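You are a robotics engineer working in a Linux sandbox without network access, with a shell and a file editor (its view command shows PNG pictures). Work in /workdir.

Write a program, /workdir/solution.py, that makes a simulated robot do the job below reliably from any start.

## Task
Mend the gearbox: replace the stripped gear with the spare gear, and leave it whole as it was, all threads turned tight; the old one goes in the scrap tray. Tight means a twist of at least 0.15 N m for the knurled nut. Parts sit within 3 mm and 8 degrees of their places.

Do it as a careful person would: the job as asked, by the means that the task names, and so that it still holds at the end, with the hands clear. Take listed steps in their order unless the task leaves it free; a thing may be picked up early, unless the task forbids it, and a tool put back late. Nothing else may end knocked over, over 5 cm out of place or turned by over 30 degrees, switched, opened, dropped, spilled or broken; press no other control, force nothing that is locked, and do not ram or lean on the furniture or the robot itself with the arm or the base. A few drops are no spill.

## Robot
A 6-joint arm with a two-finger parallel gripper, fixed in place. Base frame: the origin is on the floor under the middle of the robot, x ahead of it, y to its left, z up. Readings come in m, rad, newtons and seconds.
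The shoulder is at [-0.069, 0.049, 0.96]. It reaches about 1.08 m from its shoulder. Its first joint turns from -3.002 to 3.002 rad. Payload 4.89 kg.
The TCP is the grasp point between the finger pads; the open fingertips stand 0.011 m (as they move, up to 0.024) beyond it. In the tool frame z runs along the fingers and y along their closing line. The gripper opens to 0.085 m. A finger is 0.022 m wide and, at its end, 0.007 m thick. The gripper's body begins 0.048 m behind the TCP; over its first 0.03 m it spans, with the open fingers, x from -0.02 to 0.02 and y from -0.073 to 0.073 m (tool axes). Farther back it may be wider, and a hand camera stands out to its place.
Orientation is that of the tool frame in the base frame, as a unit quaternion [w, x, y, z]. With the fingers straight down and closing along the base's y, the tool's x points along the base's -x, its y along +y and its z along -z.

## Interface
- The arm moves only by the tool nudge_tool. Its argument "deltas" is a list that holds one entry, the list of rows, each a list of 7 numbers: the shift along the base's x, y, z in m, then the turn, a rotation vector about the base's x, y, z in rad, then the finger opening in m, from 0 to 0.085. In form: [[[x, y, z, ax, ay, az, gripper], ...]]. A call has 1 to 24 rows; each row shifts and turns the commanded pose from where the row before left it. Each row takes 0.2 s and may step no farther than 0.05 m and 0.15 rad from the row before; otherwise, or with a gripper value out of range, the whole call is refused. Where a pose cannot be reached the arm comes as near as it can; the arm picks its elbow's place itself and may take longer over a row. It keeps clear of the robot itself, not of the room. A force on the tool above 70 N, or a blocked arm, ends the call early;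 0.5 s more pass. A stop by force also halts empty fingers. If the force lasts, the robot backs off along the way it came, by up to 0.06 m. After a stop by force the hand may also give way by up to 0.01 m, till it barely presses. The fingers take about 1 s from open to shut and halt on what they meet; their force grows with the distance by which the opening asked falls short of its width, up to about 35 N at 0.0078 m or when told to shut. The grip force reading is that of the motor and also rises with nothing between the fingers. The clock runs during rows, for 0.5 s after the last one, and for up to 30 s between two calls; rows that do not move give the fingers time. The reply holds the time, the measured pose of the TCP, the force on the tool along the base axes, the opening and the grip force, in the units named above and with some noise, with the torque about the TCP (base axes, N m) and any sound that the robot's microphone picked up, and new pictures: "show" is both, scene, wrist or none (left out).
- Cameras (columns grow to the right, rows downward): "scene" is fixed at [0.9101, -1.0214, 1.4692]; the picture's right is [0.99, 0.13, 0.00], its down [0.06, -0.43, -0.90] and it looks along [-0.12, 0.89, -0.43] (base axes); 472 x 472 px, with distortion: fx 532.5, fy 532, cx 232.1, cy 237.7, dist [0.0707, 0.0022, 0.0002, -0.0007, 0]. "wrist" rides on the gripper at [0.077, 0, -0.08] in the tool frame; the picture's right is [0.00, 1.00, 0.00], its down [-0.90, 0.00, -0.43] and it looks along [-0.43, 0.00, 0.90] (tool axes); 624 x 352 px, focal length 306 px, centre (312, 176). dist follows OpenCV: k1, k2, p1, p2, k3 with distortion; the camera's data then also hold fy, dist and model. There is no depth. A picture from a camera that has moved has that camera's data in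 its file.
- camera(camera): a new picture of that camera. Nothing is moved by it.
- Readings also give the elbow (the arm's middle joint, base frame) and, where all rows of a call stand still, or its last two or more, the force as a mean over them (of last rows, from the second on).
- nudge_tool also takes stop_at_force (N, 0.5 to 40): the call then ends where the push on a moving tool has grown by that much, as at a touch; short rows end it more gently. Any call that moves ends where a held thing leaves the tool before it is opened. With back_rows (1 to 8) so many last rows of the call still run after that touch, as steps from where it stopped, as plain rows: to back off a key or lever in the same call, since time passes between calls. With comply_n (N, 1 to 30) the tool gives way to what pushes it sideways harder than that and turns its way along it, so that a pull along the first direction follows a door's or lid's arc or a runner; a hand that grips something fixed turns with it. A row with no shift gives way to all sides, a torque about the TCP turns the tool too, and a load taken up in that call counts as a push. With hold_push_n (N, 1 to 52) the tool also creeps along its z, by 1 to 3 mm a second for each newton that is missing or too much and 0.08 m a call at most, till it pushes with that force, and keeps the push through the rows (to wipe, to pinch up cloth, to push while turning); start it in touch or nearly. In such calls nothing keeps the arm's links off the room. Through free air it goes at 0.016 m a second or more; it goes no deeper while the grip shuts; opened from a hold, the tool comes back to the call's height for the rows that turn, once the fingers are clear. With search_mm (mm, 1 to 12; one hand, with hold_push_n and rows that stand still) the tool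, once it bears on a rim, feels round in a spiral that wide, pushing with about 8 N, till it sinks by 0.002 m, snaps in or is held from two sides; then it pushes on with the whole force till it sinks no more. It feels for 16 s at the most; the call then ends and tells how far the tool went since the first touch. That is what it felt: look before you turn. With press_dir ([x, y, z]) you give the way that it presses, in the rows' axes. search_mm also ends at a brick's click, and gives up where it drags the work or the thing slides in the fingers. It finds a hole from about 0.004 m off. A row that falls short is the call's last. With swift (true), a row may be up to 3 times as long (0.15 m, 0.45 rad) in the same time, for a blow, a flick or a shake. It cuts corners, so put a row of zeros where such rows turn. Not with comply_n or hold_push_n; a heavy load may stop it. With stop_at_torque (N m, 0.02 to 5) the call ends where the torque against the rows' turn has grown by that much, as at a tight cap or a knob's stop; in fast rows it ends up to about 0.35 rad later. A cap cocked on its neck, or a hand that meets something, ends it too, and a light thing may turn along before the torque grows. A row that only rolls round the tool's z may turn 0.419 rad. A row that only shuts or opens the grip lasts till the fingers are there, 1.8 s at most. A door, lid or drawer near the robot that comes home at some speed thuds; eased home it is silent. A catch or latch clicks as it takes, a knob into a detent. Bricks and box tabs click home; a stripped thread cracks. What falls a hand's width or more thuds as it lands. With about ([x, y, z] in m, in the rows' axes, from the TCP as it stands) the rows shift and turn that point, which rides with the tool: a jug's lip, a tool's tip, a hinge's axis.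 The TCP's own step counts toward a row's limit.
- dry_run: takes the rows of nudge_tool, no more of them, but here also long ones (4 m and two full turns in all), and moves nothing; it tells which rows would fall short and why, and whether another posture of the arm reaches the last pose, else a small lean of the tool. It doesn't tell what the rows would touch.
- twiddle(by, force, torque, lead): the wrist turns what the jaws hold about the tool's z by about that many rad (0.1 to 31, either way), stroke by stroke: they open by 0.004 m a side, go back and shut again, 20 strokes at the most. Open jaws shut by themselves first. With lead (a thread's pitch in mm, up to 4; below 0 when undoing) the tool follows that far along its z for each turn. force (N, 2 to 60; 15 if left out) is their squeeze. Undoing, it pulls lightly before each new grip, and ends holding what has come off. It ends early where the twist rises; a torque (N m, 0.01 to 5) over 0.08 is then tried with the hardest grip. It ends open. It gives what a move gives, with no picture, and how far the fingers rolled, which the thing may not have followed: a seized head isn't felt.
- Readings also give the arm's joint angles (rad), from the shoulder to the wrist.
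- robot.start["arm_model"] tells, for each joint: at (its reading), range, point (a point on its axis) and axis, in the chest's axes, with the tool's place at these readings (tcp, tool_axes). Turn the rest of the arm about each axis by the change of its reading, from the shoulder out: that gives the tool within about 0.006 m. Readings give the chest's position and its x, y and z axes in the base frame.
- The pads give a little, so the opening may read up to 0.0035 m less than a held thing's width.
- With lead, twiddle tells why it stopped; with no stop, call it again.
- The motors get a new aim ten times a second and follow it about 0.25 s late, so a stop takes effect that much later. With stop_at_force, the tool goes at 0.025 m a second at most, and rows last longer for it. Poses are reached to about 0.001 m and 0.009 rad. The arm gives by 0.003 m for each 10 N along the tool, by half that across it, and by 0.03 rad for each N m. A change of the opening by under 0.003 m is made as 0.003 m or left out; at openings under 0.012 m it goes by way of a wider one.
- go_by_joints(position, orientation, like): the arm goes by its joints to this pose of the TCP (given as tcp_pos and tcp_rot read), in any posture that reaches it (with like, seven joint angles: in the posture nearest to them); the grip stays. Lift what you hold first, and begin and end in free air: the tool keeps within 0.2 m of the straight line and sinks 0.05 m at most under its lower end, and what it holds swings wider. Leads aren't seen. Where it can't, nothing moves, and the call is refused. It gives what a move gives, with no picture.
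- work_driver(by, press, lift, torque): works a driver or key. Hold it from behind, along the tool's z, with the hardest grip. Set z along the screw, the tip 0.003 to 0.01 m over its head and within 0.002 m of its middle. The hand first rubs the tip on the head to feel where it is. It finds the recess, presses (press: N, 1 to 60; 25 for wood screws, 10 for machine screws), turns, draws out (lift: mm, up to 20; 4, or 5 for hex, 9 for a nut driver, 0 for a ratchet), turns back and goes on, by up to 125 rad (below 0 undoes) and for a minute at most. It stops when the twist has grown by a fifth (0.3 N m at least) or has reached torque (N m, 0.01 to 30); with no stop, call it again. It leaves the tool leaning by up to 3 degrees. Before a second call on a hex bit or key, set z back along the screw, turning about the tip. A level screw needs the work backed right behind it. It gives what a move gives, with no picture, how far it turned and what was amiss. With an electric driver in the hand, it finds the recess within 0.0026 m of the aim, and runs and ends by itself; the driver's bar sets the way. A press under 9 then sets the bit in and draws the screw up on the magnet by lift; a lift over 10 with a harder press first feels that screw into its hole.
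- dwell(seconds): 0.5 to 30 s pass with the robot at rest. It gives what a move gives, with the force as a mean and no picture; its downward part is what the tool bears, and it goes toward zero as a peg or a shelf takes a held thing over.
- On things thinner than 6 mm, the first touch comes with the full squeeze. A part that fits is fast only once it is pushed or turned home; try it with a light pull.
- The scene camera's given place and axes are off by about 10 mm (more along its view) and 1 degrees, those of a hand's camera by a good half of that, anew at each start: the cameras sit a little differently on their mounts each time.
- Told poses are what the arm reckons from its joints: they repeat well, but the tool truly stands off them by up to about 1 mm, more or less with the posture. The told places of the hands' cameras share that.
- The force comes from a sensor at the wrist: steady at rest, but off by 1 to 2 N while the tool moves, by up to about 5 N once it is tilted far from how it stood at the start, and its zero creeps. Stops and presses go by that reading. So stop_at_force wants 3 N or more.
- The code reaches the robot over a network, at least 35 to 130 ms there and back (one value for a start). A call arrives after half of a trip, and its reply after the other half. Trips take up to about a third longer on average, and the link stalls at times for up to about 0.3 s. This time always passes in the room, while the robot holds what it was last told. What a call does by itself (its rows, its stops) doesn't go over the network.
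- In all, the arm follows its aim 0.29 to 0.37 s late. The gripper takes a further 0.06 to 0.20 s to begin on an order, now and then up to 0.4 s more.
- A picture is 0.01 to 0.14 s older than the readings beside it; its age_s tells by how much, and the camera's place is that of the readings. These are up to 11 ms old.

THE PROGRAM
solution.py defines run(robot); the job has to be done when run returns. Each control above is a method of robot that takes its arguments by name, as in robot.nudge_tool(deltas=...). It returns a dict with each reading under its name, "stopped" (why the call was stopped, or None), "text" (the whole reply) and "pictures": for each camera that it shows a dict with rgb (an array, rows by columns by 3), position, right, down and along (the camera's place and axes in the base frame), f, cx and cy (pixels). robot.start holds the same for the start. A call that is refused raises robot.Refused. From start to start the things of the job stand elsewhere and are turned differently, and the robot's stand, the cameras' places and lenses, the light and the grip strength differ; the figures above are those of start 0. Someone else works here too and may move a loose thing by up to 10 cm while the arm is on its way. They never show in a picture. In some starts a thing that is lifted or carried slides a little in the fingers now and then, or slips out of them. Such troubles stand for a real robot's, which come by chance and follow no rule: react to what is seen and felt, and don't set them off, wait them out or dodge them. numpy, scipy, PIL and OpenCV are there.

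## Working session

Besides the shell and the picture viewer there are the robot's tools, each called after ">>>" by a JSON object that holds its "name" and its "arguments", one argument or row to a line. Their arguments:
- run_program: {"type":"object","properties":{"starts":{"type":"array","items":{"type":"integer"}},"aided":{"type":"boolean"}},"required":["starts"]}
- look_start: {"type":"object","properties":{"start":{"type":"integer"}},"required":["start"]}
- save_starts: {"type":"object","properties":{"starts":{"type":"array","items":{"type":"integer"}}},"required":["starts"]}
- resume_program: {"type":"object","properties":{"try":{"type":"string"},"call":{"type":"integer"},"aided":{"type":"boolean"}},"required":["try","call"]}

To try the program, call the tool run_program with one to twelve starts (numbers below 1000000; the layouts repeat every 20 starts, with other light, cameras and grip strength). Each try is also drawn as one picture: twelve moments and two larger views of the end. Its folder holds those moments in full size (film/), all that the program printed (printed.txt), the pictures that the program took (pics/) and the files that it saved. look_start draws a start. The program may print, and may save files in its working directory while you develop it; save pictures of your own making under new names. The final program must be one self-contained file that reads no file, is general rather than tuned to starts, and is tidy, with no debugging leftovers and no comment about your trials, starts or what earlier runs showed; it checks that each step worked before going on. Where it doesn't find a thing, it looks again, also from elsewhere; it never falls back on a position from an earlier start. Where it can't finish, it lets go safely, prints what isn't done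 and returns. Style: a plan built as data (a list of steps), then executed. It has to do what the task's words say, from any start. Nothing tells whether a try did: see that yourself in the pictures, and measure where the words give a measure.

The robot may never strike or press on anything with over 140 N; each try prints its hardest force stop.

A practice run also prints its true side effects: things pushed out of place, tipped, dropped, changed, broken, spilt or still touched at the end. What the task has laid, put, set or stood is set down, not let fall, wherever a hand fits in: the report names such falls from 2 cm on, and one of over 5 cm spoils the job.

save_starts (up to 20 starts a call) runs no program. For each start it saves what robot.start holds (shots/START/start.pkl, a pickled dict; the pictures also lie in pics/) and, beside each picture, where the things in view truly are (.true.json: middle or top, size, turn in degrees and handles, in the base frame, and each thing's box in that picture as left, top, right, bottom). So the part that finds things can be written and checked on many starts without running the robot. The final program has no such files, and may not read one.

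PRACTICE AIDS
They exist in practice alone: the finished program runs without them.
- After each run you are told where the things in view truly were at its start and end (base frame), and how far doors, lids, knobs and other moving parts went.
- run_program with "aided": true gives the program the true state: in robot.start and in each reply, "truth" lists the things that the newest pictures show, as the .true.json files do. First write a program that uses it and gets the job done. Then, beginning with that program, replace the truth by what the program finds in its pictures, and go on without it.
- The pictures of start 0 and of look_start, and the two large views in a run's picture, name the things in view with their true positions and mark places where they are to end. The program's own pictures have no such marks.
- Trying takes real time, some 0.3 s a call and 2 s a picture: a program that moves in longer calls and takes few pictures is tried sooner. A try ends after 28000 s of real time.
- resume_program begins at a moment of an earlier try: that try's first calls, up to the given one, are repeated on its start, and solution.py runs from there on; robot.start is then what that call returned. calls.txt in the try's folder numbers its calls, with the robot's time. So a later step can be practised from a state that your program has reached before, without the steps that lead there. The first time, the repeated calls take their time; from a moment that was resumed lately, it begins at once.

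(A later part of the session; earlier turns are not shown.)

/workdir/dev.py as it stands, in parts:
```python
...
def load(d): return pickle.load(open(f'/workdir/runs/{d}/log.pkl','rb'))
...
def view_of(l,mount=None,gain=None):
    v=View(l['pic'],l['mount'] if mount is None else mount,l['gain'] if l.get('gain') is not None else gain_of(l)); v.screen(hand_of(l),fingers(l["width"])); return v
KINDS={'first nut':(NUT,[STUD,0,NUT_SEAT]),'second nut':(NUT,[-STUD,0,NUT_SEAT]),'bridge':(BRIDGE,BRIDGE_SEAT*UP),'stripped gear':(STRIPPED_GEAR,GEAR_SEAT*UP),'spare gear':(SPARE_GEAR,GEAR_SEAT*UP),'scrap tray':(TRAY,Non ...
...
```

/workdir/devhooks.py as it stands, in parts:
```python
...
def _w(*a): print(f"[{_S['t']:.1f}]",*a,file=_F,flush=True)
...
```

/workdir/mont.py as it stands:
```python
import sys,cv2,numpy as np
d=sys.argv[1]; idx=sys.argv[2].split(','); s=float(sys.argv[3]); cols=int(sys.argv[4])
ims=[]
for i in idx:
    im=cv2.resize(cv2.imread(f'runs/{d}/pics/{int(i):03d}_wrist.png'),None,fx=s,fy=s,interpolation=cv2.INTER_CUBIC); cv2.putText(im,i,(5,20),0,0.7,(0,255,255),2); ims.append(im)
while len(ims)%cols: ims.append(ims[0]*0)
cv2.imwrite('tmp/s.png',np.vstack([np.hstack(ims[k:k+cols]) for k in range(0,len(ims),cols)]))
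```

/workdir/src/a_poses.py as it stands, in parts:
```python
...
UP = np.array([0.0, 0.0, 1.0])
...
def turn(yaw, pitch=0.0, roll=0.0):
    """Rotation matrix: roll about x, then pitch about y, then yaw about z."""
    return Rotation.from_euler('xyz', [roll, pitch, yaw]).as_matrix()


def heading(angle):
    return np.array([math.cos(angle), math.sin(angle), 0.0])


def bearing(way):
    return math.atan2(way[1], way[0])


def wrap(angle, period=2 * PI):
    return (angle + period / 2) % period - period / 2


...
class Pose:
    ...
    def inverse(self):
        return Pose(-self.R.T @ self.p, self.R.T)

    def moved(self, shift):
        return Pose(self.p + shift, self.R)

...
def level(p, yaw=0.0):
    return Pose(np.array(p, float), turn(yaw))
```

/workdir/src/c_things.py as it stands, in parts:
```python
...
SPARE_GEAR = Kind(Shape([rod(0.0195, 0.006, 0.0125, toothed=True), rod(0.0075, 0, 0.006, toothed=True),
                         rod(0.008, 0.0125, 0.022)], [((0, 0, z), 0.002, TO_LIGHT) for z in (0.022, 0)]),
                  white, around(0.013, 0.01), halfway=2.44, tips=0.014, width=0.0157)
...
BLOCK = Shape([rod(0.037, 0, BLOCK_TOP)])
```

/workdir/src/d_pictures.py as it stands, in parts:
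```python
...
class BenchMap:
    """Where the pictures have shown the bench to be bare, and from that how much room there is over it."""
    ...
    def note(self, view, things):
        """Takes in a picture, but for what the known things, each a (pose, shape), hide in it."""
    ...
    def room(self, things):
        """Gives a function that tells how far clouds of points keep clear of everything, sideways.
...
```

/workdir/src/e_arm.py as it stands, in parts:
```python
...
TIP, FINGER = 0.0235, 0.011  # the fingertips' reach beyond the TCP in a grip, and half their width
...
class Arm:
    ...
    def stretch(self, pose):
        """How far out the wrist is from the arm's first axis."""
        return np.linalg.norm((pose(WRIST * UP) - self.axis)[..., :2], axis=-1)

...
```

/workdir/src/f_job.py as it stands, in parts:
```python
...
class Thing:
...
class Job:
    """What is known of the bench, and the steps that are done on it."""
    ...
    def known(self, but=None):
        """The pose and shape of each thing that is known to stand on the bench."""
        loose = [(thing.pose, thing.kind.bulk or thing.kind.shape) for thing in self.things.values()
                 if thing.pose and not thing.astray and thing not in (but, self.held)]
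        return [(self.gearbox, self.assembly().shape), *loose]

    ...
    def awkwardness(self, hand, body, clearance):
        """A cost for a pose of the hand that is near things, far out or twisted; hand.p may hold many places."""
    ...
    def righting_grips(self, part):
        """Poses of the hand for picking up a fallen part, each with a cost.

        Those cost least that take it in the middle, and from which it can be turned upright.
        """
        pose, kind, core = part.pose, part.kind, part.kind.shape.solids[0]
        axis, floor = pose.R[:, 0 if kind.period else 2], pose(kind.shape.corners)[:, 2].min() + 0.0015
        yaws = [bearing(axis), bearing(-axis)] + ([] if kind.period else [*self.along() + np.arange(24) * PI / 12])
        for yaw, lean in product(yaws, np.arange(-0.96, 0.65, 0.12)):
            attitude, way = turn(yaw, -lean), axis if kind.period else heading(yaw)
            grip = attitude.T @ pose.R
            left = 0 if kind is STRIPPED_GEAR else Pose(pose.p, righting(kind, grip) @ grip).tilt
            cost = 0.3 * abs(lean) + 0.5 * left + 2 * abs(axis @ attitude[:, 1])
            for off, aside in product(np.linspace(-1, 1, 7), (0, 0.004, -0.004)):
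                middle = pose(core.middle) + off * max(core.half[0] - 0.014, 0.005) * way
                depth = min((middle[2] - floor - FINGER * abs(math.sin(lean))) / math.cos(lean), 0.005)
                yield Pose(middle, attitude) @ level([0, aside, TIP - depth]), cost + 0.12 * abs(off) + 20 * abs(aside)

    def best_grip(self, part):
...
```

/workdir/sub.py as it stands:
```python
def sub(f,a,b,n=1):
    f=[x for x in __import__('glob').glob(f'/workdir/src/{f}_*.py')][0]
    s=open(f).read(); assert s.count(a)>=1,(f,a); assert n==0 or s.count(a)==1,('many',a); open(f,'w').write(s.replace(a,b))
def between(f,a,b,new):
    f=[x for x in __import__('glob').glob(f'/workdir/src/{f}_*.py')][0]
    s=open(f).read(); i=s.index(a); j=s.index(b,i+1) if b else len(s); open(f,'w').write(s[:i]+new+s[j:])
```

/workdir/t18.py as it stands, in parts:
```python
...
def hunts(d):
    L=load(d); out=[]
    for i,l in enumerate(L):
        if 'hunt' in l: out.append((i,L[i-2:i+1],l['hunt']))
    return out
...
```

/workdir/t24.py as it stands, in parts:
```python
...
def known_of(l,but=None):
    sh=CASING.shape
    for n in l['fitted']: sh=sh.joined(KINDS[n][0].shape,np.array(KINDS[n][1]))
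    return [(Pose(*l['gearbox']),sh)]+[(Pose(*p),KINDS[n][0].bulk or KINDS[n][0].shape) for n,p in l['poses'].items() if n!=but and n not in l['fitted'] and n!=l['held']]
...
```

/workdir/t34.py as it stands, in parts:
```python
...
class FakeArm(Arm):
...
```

```bash
cd /workdir; python mont.py 033_start114 5,6,7,8 1 2; cat build.sh
```

```text
#!/bin/bash
# usage: build.sh [dev]
cd /workdir
python - "$@" <<'PY'
import glob,sys
s='\n\n\n'.join(open(f).read().strip('\n') for f in sorted(glob.glob('src/[a-z]_*.py')))+'\n'
if 'dev' in sys.argv: s+=open('devhooks.py').read()
for a in sys.argv[1:]:
    if a.endswith('.py'): s+='\n'+open(a).read()
open('solution.py','w').write(s); compile(s,'solution.py','exec'); print(len(s.split('\n')),'lines')
PY[ WARN:0@0.007] global loadsave.cpp:275 findDecoder imread_('runs/033_start114/pics/005_wrist.png'): can't open/read file: check file path/integrity
Traceback (most recent call last):
  File "/workdir/mont.py", line 5, in <module>
    im=cv2.resize(cv2.imread(f'runs/{d}/pics/{int(i):03d}_wrist.png'),None,fx=s,fy=s,interpolation=cv2.INTER_CUBIC); cv2.putText(im,i,(5,20),0,0.7,(0,255,255),2); ims.append(im)
cv2.error: OpenCV(4.12.0) /io/opencv/modules/imgproc/src/resize.cpp:4208: error: (-215:Assertion failed) !ssize.empty() in function 'resize'
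```

```bash
cd /workdir; ls runs/033_start114/pics | head -30; cat t24.py
```

```text
1013_wrist.json
1013_wrist.png
1043_wrist.json
1043_wrist.png
253_wrist.json
253_wrist.png
256_wrist.json
256_wrist.png
260_wrist.json
260_wrist.png
263_wrist.json
263_wrist.png
266_wrist.json
266_wrist.png
283_wrist.json
283_wrist.png
298_wrist.json
298_wrist.png
309_wrist.json
309_wrist.png
358_wrist.json
358_wrist.png
386_wrist.json
386_wrist.png
410_wrist.json
410_wrist.png
453_wrist.json
453_wrist.png
484_wrist.json
484_wrist.png
from t18 import *
import t18
def known_of(l,but=None):
    sh=CASING.shape
    for n in l['fitted']: sh=sh.joined(KINDS[n][0].shape,np.array(KINDS[n][1]))
    return [(Pose(*l['gearbox']),sh)]+[(Pose(*p),KINDS[n][0].bulk or KINDS[n][0].shape) for n,p in l['poses'].items() if n!=but and n not in l['fitted'] and n!=l['held']]
def map_of(d):
    L=load(d); j=[i for i,l in enumerate(L) if l['tag'].startswith('survey')][0]; l0=L[j]; bm=BenchMap(l0['gearbox'][0])
    for l in L[1:j+2]: bm.note(view_of(l,l0['mount']),known_of(l0))
    for l in L[j+2:j+5]:
        if 'hunt' not in l['tag'] and not l['held']: bm.note(view_of(l),known_of(l))
    return bm
if __name__=='__main__':
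  ims=[]
  for a in sys.argv[2:]:
    d,k=a.split(':'); k=int(k); bm=map_of(d)
    i,ls,h=hunts(d)[k]; o=truth_of(ls,h['part'],h['middle']); kind=KINDS[h['part']][0]
    views=[view_of(l) for l in ls]; [bm.discount(v,known_of(ls[-1],h['part'])) for v in views]; t=time.time()
    res=ranked(t18.discover(views,kind,h["middle"],bm)); cl=[(c[:2]*1000).round().tolist() for c in bm.clues(views,kind.tint)]
    if not res: print(a,'none',cl); continue
    p=res[0][1]
    print(a[4:],h['part'],o and (o['centre'],o['tilt']),'->',p(kind.shape.corners.max(0)*UP/2)*1000,' '.join(f'{s:.2f}@{math.degrees(q.tilt):.0f}' for s,q in res),cl,round(time.time()-t),flush=True)
    for v in views: ims.append(crop(draw(v,[(kind.shape,p)],2),v.project(p(kind.shape.solids[0].middle)),50,2))
  sheet(ims,6,sys.argv[1])
```

```bash
cd /workdir; python mont.py 033_start114 283,298,358,386 1 2
```

```text
(no output)
```

View /workdir/tmp/s.png

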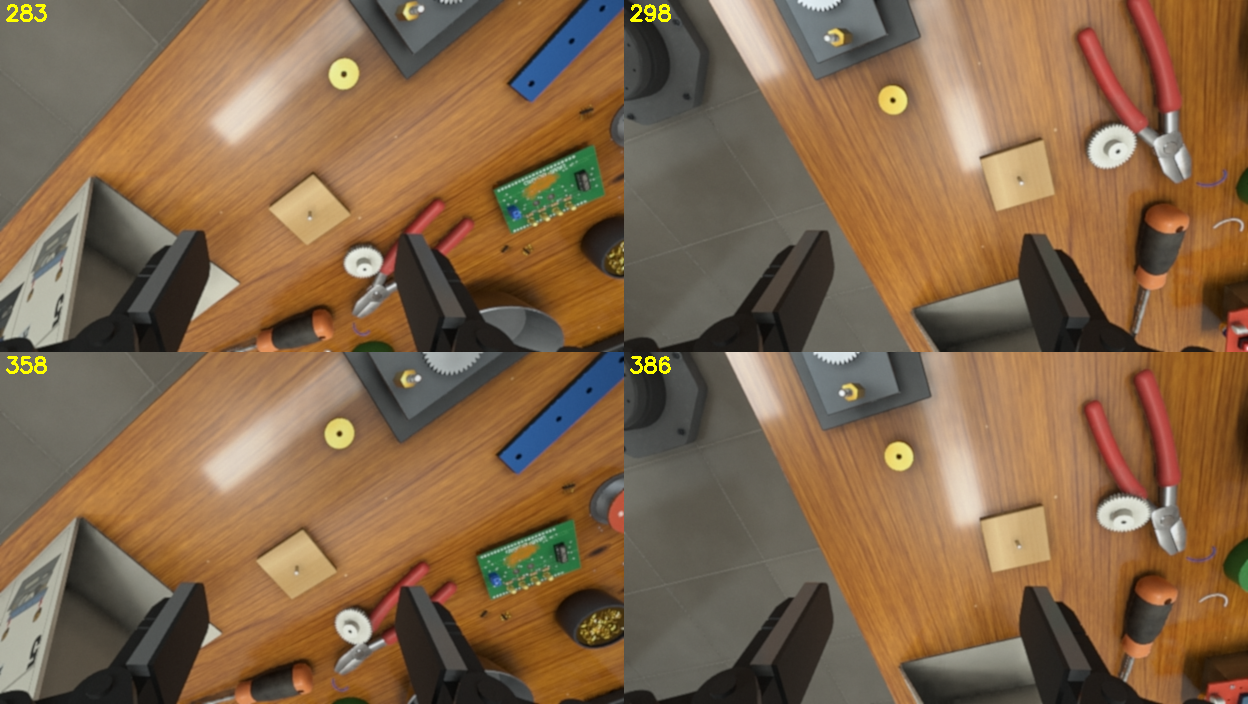

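```bash
cd /workdir; cat > tmp/e1.py <<'E'
import sys; sys.path.insert(0,'/workdir')
from sub import *
sub('f',"""            attitude, way = turn(yaw, -lean), axis if kind.period else heading(yaw)
            grip = attitude.T @ pose.R
""","""            attitude = turn(yaw, -lean)
            grip, way = attitude.T @ pose.R, axis if kind.period else attitude[:, 0]
""")
sub('f',"""                yield Pose(middle, attitude) @ level([0, aside, TIP - depth]), cost + 0.12 * abs(off) + 20 * abs(aside)
""","""                own = cost + 0.12 * abs(off) + 20 * abs(aside)
                if kind.period or depth > 0.001:
                    yield Pose(middle, attitude) @ level([0, aside, TIP - depth]), own
""")
E
python tmp/e1.py; ./build.sh dev resume_x.py
cat > t39.py <<'E'
from t34 import *
d='033_start114'; L=load(d)
H=hunts(d)
for k in (0,1):
    i,ls,h=H[k]; l=ls[-1]
    j=Job.__new__(Job); j.arm=FakeArm(); j.gearbox=Pose(*l['gearbox']); j.bench=l['bench']; j.bumps=[]; j.held=None; j.reach=0.914; j.ahead=bearing(j.gearbox.p)
    bm=j.bench_map=BenchMap(j.gearbox.p)
    for x in L[:5]: bm.note(view_of(x),known_of(x,'spare gear'))
    bm.bare|=np.linalg.norm((bm.places-[1.018,0.439,0])[...,:2],axis=2)<0.022
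    bm.blocks.append((level([0.9504,0.375,j.bench]),BLOCK))
    j.things={n:Thing(n,kk,None if s is None else np.array(s),fitted=n in l['fitted'],pose=Pose(*l['poses'][n]) if n in l['poses'] and n not in l['fitted'] else None) for n,(kk,s) in KINDS.items()}
    part=j.things['spare gear']; part.astray=True; part.pose=Pose(*h['found'])
    itself = [(part.pose.moved(-UP), shape) for shape in (part.kind.shape, BLOCK)]
    body, clearance = j.body(part.opening), bm.room(j.known(part) + itself)
    G=[(own+j.awkwardness(hd,body,clearance),own,hd) for hd,own in j.righting_grips(part)]
    G.sort(key=lambda g:g[0])
    for c,own,hd in G[:14]:
        print(k,f'{c:.2f} own {own:.2f} tilt {hd.tilt:.2f} twist {wrap(hd.yaw-bearing(hd.p)):.2f} stretch {j.arm.stretch(hd):.3f} gap {clearance(hd(body)[None])[0]:.3f}',(hd.inverse()(part.pose(part.kind.shape.solids[0].middle))*1000).round(1))
    print('feasible')
    for c,own,hd in [g for g in G if j.arm.stretch(g[2])<0.914][:6]:
        print(k,f'{c:.2f} own {own:.2f} tilt {hd.tilt:.2f} twist {wrap(hd.yaw-bearing(hd.p)):.2f} stretch {j.arm.stretch(hd):.3f} gap {clearance(hd(body)[None])[0]:.3f}',(hd.inverse()(part.pose(part.kind.shape.solids[0].middle))*1000).round(1))
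E
cat dev.py | head -20; timeout 300 python t39.py
```

```text
1581 lines
import pickle,glob,sys,os,time
for _f in sorted(glob.glob('/workdir/src/[a-z]_*.py')): exec(compile(open(_f).read(),_f,'exec'))
np.set_printoptions(precision=2,suppress=True,linewidth=200)
def load(d): return pickle.load(open(f'/workdir/runs/{d}/log.pkl','rb'))
def hand_of(l):
    w,x,y,z=l['rot']; return Pose(np.array(l['pos']),Rotation.from_quat([x,y,z,w]).as_matrix()@np.diag([-1.,1,-1]))
def gain_of(l):
    rgb=l['pic']['rgb'].reshape(-1,3).astype(float); w=rgb[(rgb[:,0]>1.25*rgb[:,1])&(rgb[:,1]>1.3*rgb[:,2])]
    return WOOD/np.median(w,0)
def view_of(l,mount=None,gain=None):
    v=View(l['pic'],l['mount'] if mount is None else mount,l['gain'] if l.get('gain') is not None else gain_of(l)); v.screen(hand_of(l),fingers(l["width"])); return v
KINDS={'first nut':(NUT,[STUD,0,NUT_SEAT]),'second nut':(NUT,[-STUD,0,NUT_SEAT]),'bridge':(BRIDGE,BRIDGE_SEAT*UP),'stripped gear':(STRIPPED_GEAR,GEAR_SEAT*UP),'spare gear':(SPARE_GEAR,GEAR_SEAT*UP),'scrap tray':(TRAY,None)}
def screened(l,but):
    v=view_of(l); sh=CASING.shape
    for n in l['fitted']: sh=sh.joined(KINDS[n][0].shape,np.array(KINDS[n][1]))
    v.screen(Pose(*l['gearbox']),sh)
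    for n,p in l['poses'].items():
        if n!=but and n not in l['fitted']: v.screen(Pose(*p),KINDS[n][0].bulk or KINDS[n][0].shape)
    return v
def draw(view,items,scale=2,mask=False,text=''):
0 0.93 own 0.33 tilt 0.60 twist 0.41 stretch 0.917 gap 0.003 [  0.    4.  -21.5]
0 1.17 own 0.37 tilt 0.60 twist 0.41 stretch 0.919 gap 0.003 [ -1.8   4.  -20.3]
0 1.35 own 0.33 tilt 0.60 twist 0.14 stretch 0.908 gap -0.003 [ -3.7   0.  -19. ]
0 1.37 own 0.25 tilt 0.60 twist 0.40 stretch 0.915 gap -0.003 [  0.    0.  -21.5]
0 1.39 own 0.37 tilt 0.60 twist 0.14 stretch 0.910 gap -0.003 [ -5.5   0.  -18.5]
0 1.42 own 0.41 tilt 0.60 twist 0.41 stretch 0.921 gap 0.003 [ -3.7   4.  -19. ]
0 1.43 own 0.41 tilt 0.60 twist 0.14 stretch 0.909 gap -0.003 [ -3.7   4.  -19. ]
0 1.47 own 0.45 tilt 0.60 twist 0.14 stretch 0.911 gap -0.003 [ -5.5   4.  -18.5]
0 1.61 own 0.29 tilt 0.60 twist 0.40 stretch 0.917 gap -0.003 [ -1.8  -0.  -20.3]
0 1.62 own 0.45 tilt 0.60 twist 0.40 stretch 0.922 gap 0.003 [ -5.5   4.  -18.5]
0 1.66 own 0.29 tilt 0.60 twist 0.14 stretch 0.906 gap -0.006 [ -1.8   0.  -20.3]
0 1.68 own 0.25 tilt 0.60 twist 0.14 stretch 0.904 gap -0.007 [  0.    0.  -21.5]
0 1.70 own 0.33 tilt 0.60 twist 0.40 stretch 0.913 gap -0.006 [  0.   -4.  -21.5]
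0 1.74 own 0.37 tilt 0.60 twist 0.14 stretch 0.907 gap -0.006 [ -1.8   4.  -20.3]
feasible
0 1.35 own 0.33 tilt 0.60 twist 0.14 stretch 0.908 gap -0.003 [ -3.7   0.  -19. ]
0 1.39 own 0.37 tilt 0.60 twist 0.14 stretch 0.910 gap -0.003 [ -5.5   0.  -18.5]
0 1.43 own 0.41 tilt 0.60 twist 0.14 stretch 0.909 gap -0.003 [ -3.7   4.  -19. ]
0 1.47 own 0.45 tilt 0.60 twist 0.14 stretch 0.911 gap -0.003 [ -5.5   4.  -18.5]
0 1.66 own 0.29 tilt 0.60 twist 0.14 stretch 0.906 gap -0.006 [ -1.8   0.  -20.3]
0 1.68 own 0.25 tilt 0.60 twist 0.14 stretch 0.904 gap -0.007 [  0.    0.  -21.5]
1 1.26 own 0.93 tilt 0.60 twist 0.14 stretch 0.911 gap 0.003 [  3.7   4.  -21.9]
1 1.78 own 0.70 tilt 0.60 twist 0.40 stretch 0.921 gap 0.003 [  3.7  -0.  -21.9]
1 1.80 own 0.89 tilt 0.60 twist 0.13 stretch 0.920 gap 0.003 [ -5.5   0.  -18.5]
1 1.81 own 0.97 tilt 0.60 twist 0.14 stretch 0.920 gap 0.004 [ -5.5   4.  -18.5]
1 1.87 own 0.78 tilt 0.60 twist 0.40 stretch 0.923 gap 0.007 [  3.7   4.  -21.9]
1 1.91 own 0.89 tilt 0.60 twist 0.14 stretch 0.913 gap -0.003 [  1.8   4.  -20.7]
1 1.94 own 0.66 tilt 0.60 twist 0.40 stretch 0.923 gap 0.003 [  1.8   0.  -20.7]
1 2.00 own 0.85 tilt 0.60 twist 0.13 stretch 0.910 gap -0.004 [  3.7   0.  -21.9]
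1 2.03 own 0.74 tilt 0.60 twist 0.40 stretch 0.925 gap 0.007 [  1.8   4.  -20.7]
1 2.10 own 0.62 tilt 0.60 twist 0.40 stretch 0.925 gap 0.003 [  0.    0.  -19.4]
1 2.14 own 0.85 tilt 0.60 twist 0.14 stretch 0.915 gap -0.004 [  0.    4.  -19.4]
1 2.17 own 0.81 tilt 0.60 twist 0.13 stretch 0.913 gap -0.006 [  1.8  -0.  -20.7]
1 2.20 own 0.70 tilt 0.60 twist 0.40 stretch 0.927 gap 0.007 [  0.    4.  -19.4]
1 2.21 own 0.77 tilt 0.60 twist 0.13 stretch 0.915 gap -0.006 [  0.    0.  -19.4]
feasible
1 1.26 own 0.93 tilt 0.60 twist 0.14 stretch 0.911 gap 0.003 [  3.7   4.  -21.9]
1 1.91 own 0.89 tilt 0.60 twist 0.14 stretch 0.913 gap -0.003 [  1.8   4.  -20.7]
1 2.00 own 0.85 tilt 0.60 twist 0.13 stretch 0.910 gap -0.004 [  3.7   0.  -21.9]
1 2.17 own 0.81 tilt 0.60 twist 0.13 stretch 0.913 gap -0.006 [  1.8  -0.  -20.7]
1 2.29 own 0.93 tilt 0.60 twist 0.13 stretch 0.910 gap -0.006 [  3.7  -4.  -21.9]
1 2.32 own 0.89 tilt 0.60 twist 0.13 stretch 0.912 gap -0.007 [  1.8  -4.  -20.7]
```

>>> {"name": "resume_program", "arguments": {
  "try": "028_start114",
  "call": 213,
  "aided": true
}}

```text
start 114: the program ran to its end; ended at 521 s after 163 calls; force stops 0; side effects: none; picture: runs/034_start114/film.png
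truly, at the start (base frame, m): gearbox middle [0.731, 0.471, 0.789], turned -44.0 degrees; black gear middle [0.712, 0.489, 0.798], turned -44.0 degrees; metal gear middle [0.751, 0.452, 0.798], turned -44.0 degrees; spare gear middle [0.96, 0.376, 0.771], turned -45.0 degrees; gearbox bridge middle [0.731, 0.471, 0.815], turned -44.0 degrees; knurled nut middle [0.684, 0.516, 0.826], turned -44.0 degrees; knurled nut middle [0.779, 0.425, 0.826], turned -44.0 degrees; stripped gear middle [0.731, 0.471, 0.799], turned -44.0 degrees; scrap top [0.678, 0.697, 0.754], turned -69.0 degrees
truly, at the end (base frame, m): gearbox middle [0.731, 0.47, 0.789], turned -44.0 degrees; black gear middle [0.711, 0.489, 0.798], turned -44.0 degrees; metal gear middle [0.75, 0.452, 0.798], turned -44.0 degrees; spare gear middle [0.731, 0.47, 0.799], turned 169.0 degrees; gearbox bridge middle [0.761, 0.581, 0.754], turned -29.0 degrees; knurled nut middle [0.653, 0.572, 0.757], turned -63.0 degrees; knurled nut middle [0.824, 0.393, 0.757], turned -72.0 degrees; stripped gear middle [0.675, 0.693, 0.765], turned 45.0 degrees; scrap top [0.678, 0.697, 0.754], turned -69.0 degrees
truly, parts that move: brass wool slides from 0 (shut) to 12 (open) mm: -0 at the start, -0 to -0 on the way, -0 at the end
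True
times [515, 521]
```

```bash
cd /workdir; grep -E "SETBACK|DISCOVER" runs/034_start114/dev.txt; python mkresume.py 028_start112 26 "spare gear" 5; ./build.sh dev resume_x.py; grep -n "true=" resume_x.py | cut -c1-200
```

```text
[386.4]   DISCOVER spare gear at [936.4, 388.0, 749.0] 1.53@0 1.52@2 1.52@0 -> [1016.1, 438.9, 761.2] 19.3s
[453.1]   DISCOVER spare gear at [909.1, 459.9, 749.0] 1.58@0 1.58@4 1.57@0 -> [909.8, 461.2, 761.0] 17.7s
1581 lines
9:    part=job.things['spare gear']; true=A([0.799, 0.218, 0.761]); part.pose=level(at_height(true,job.bench))
```

>>> {"name": "resume_program", "arguments": {
  "try": "028_start112",
  "call": 203,
  "aided": true
}}

```text
start 112: the program ran to its end; ended at 657 s after 128 calls; force stops 0; side effects: none; picture: runs/035_start112/film.png
truly, at the start (base frame, m): gearbox middle [0.692, 0.409, 0.789], turned -62.0 degrees; metal gear middle [0.705, 0.385, 0.798], turned -62.0 degrees; spare gear middle [0.879, 0.284, 0.771], turned -29.0 degrees; gearbox bridge middle [0.692, 0.409, 0.815], turned -62.0 degrees; knurled nut middle [0.661, 0.467, 0.826], turned -62.0 degrees; knurled nut middle [0.723, 0.351, 0.826], turned -62.0 degrees; stripped gear middle [0.692, 0.409, 0.799], turned -62.0 degrees; scrap top [0.595, 0.624, 0.754], turned -59.0 degrees
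truly, at the end (base frame, m): gearbox middle [0.692, 0.409, 0.789], turned -62.0 degrees; black gear middle [0.68, 0.432, 0.798], turned -62.0 degrees; metal gear middle [0.705, 0.385, 0.798], turned -62.0 degrees; spare gear middle [0.693, 0.408, 0.799], turned -66.0 degrees; gearbox bridge middle [0.776, 0.467, 0.754], turned -62.0 degrees; knurled nut middle [0.651, 0.528, 0.757], turned -94.0 degrees; knurled nut middle [0.732, 0.295, 0.757], turned -102.0 degrees; stripped gear middle [0.598, 0.625, 0.765], turned -134.0 degrees; scrap top [0.595, 0.624, 0.754], turned -59.0 degrees; lamp circuit board middle [0.81, 0.569, 0.761], turned -54.0 degrees; scrap tray middle [0.595, 0.624, 0.762], turned -59.0 degrees; spares block middle [0.879, 0.284, 0.761], turned -29.0 degrees; pliers middle [0.913, 0.442, 0.758], turned -28.0 degrees; solder reel middle [0.735, 0.629, 0.761], turned -45.0 degrees
truly, parts that move: brass wool slides from 0 (shut) to 12 (open) mm: -0 at the start, -0 to -0 on the way, -0 at the end; rover switch turns from -10 (shut) to 10 (open) degrees: -10 at the start, -10 to -10 on the way, -10 at the end
True
times [650, 657]
```

```bash
cd /workdir; ls runs | tail -5; grep -E "SETBACK|DISCOVER" runs/035_start112/dev.txt; cat runs/035_start112/printed.txt
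```

```text
031_start119
032_start123
033_start114
034_start114
035_start112
[394.8]   DISCOVER spare gear at [727.5, 353.0, 749.1] 0.55@172 0.52@164 0.50@10 -> [700.6, 380.2, 806.4] 17.3s
[426.7]   DISCOVER spare gear at [837.5, 353.0, 749.1] 0.24@121 0.24@125 0.24@125 -> [801.8, 276.8, 767.2] 17.8s
[458.4]   DISCOVER spare gear at [782.5, 448.3, 749.1] 0.48@140 0.46@25 0.45@140 -> [705.1, 385.3, 812.9] 11.7s
[483.9]   DISCOVER spare gear at [672.5, 448.3, 749.1] 0.57@172 0.56@171 0.54@171 -> [697.0, 384.1, 805.3] 13.6s
[512.3]   DISCOVER spare gear at [617.5, 353.0, 749.1] 0.58@14 0.58@13 0.58@13 -> [697.6, 381.7, 805.9] 16.6s
[544.2]   DISCOVER spare gear at [672.5, 257.8, 749.1] 0.09@122 0.09@124 0.09@51 -> [592.4, 261.8, 765.9] 14.5s
[572.8]   DISCOVER spare gear at [782.5, 257.8, 749.1] 1.75@1 1.75@2 1.72@3 -> [799.5, 217.7, 760.3] 25.4s
True
times [650, 657]
```

View /workdir/runs/035_start112/film.png

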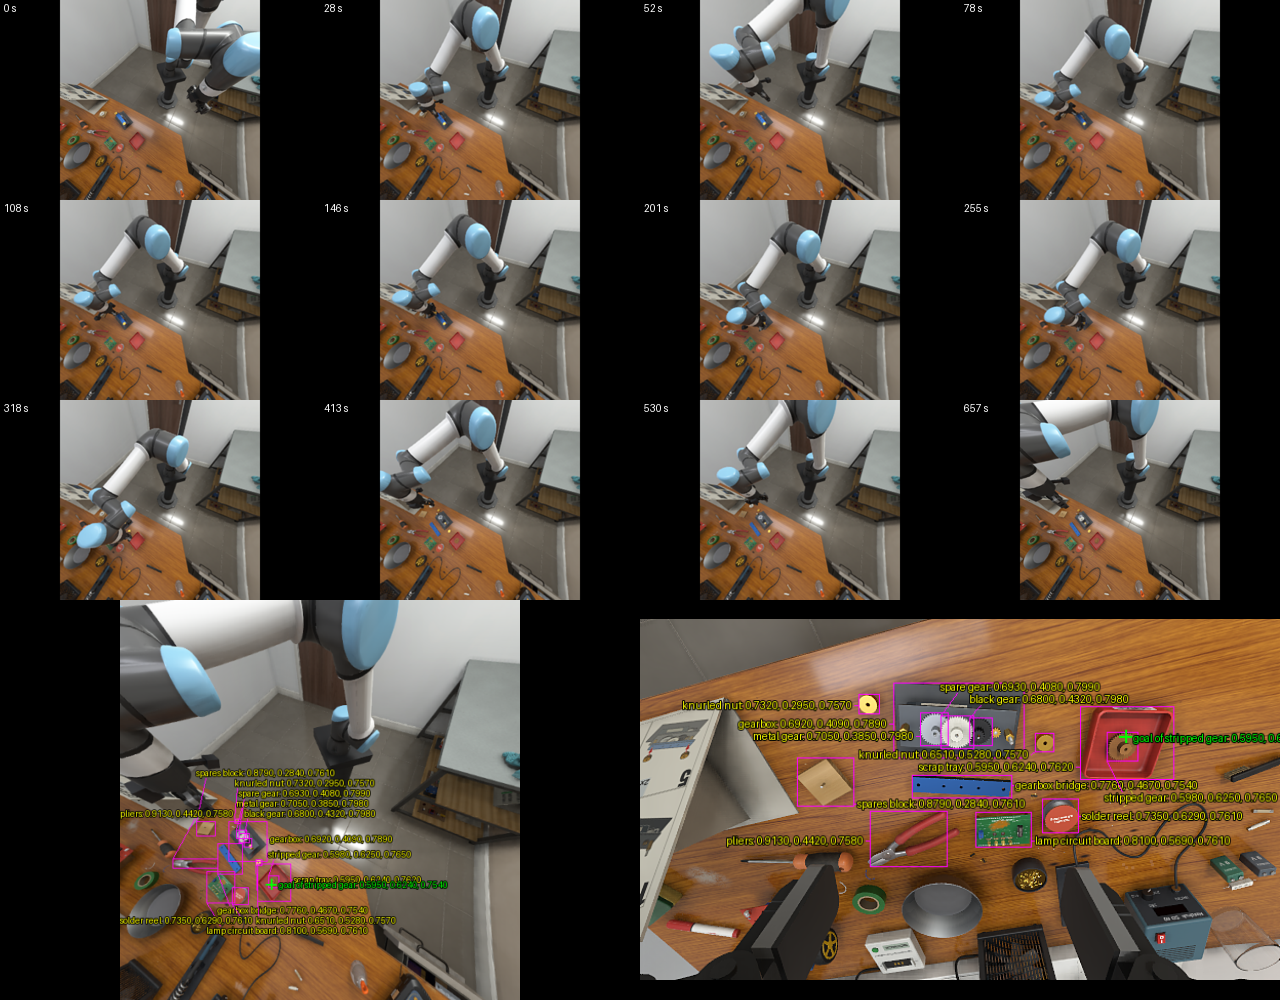

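```bash
cd /workdir; cat > tilt_x.py <<'E'

# ---- practice only: hold the spare gear askew
_slide0=Job.slide_on
def _slide(self,rest):
    if self.held.kind is SPARE_GEAR and not _S.get('tilted'):
        _S['tilted']=True; top=0.011*UP
        self.grip=self.grip@level(top)@Pose(0*UP,self.grip.R.T@turn(0,0.075)@self.grip.R)@level(-top); self.gripped=None; _w('TILT')
    return _slide0(self,rest)
Job.slide_on=_slide
E
./build.sh dev tilt_x.py
```

```text
1572 lines
```

>>> {"name": "run_program", "arguments": {
  "starts": [119,123],
  "aided": true
}}

```text
start 119: the program ran to its end; ended at 820 s after 527 calls; force stops 0; side effects: none; picture: runs/036_start119/film.png
truly, at the start (base frame, m): gearbox middle [0.652, 0.52, 0.789], turned 4.0 degrees; black gear middle [0.625, 0.518, 0.798], turned 4.0 degrees; metal gear middle [0.679, 0.522, 0.798], turned 4.0 degrees; spare gear middle [0.802, 0.401, 0.771], turned -57.0 degrees; gearbox bridge middle [0.652, 0.52, 0.815], turned 4.0 degrees; knurled nut middle [0.586, 0.515, 0.826], turned 4.0 degrees; knurled nut middle [0.718, 0.524, 0.826], turned 4.0 degrees; stripped gear middle [0.652, 0.52, 0.799], turned 4.0 degrees; scrap top [0.496, 0.768, 0.754], turned -40.0 degrees; scrap tray middle [0.496, 0.768, 0.762], turned -40.0 degrees
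truly, at the end (base frame, m): gearbox middle [0.652, 0.52, 0.789], turned 4.0 degrees; black gear middle [0.625, 0.519, 0.798], turned 4.0 degrees; metal gear middle [0.679, 0.522, 0.798], turned 4.0 degrees; spare gear middle [0.652, 0.52, 0.799], turned -65.0 degrees; gearbox bridge middle [0.652, 0.52, 0.815], turned 4.0 degrees; knurled nut middle [0.586, 0.516, 0.826], turned 39.0 degrees; knurled nut middle [0.718, 0.525, 0.826], turned -91.0 degrees; stripped gear middle [0.497, 0.769, 0.765], turned 57.0 degrees; scrap top [0.496, 0.768, 0.754], turned -40.0 degrees; spares block middle [0.802, 0.401, 0.761], turned -57.0 degrees; pliers middle [0.842, 0.584, 0.758], turned -28.0 degrees; lamp circuit board middle [0.739, 0.711, 0.761], turned -54.0 degrees
truly, parts that move: brass wool slides from 0 (shut) to 12 (open) mm: -0 at the start, -0 to -0 on the way, -0 at the end; rover switch turns from -10 (shut) to 10 (open) degrees: -10 at the start, -10 to -10 on the way, -10 at the end
Trying to lift off the bridge: it slipped out of the fingers.
Trying to put the spare gear on the axle: the spare gear does not go on.
The gearbox is mended.
times [44, 155, 259, 388, 418, 547, 582, 698, 814, 820]

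start 123: the program ran to its end; ended at 696 s after 442 calls; force stops 0; side effects: none; picture: runs/036_start123/film.png
truly, at the start (base frame, m): gearbox middle [0.634, 0.55, 0.789], turned -60.0 degrees; metal gear middle [0.647, 0.526, 0.798], turned -60.0 degrees; spare gear middle [0.852, 0.389, 0.771], turned -58.0 degrees; gearbox bridge middle [0.634, 0.55, 0.815], turned -60.0 degrees; scrap top [0.483, 0.669, 0.754], turned -26.0 degrees
truly, at the end (base frame, m): gearbox middle [0.635, 0.549, 0.789], turned -60.0 degrees; black gear middle [0.621, 0.573, 0.798], turned -60.0 degrees; metal gear middle [0.648, 0.526, 0.798], turned -60.0 degrees; spare gear middle [0.635, 0.549, 0.799], turned 87.0 degrees; gearbox bridge middle [0.635, 0.549, 0.815], turned -60.0 degrees; knurled nut middle [0.602, 0.607, 0.826], turned 108.0 degrees; knurled nut middle [0.668, 0.492, 0.826], turned 136.0 degrees; stripped gear middle [0.484, 0.668, 0.765], turned -132.0 degrees; scrap top [0.483, 0.669, 0.754], turned -26.0 degrees; scrap tray middle [0.483, 0.669, 0.762], turned -26.0 degrees; solder reel middle [0.7, 0.735, 0.761], turned -45.0 degrees; lamp circuit board middle [0.774, 0.675, 0.761], turned -54.0 degrees
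truly, parts that move: brass wool slides from 0 (shut) to 12 (open) mm: -0 at the start, -0 to -0 on the way, -0 at the end; charge button slides from 0 (shut) to 1 (open) mm: -0 at the start, -0 to -0 on the way, -0 at the end
The gearbox is mended.
times [47, 158, 266, 294, 323, 416, 454, 574, 690, 696]
```

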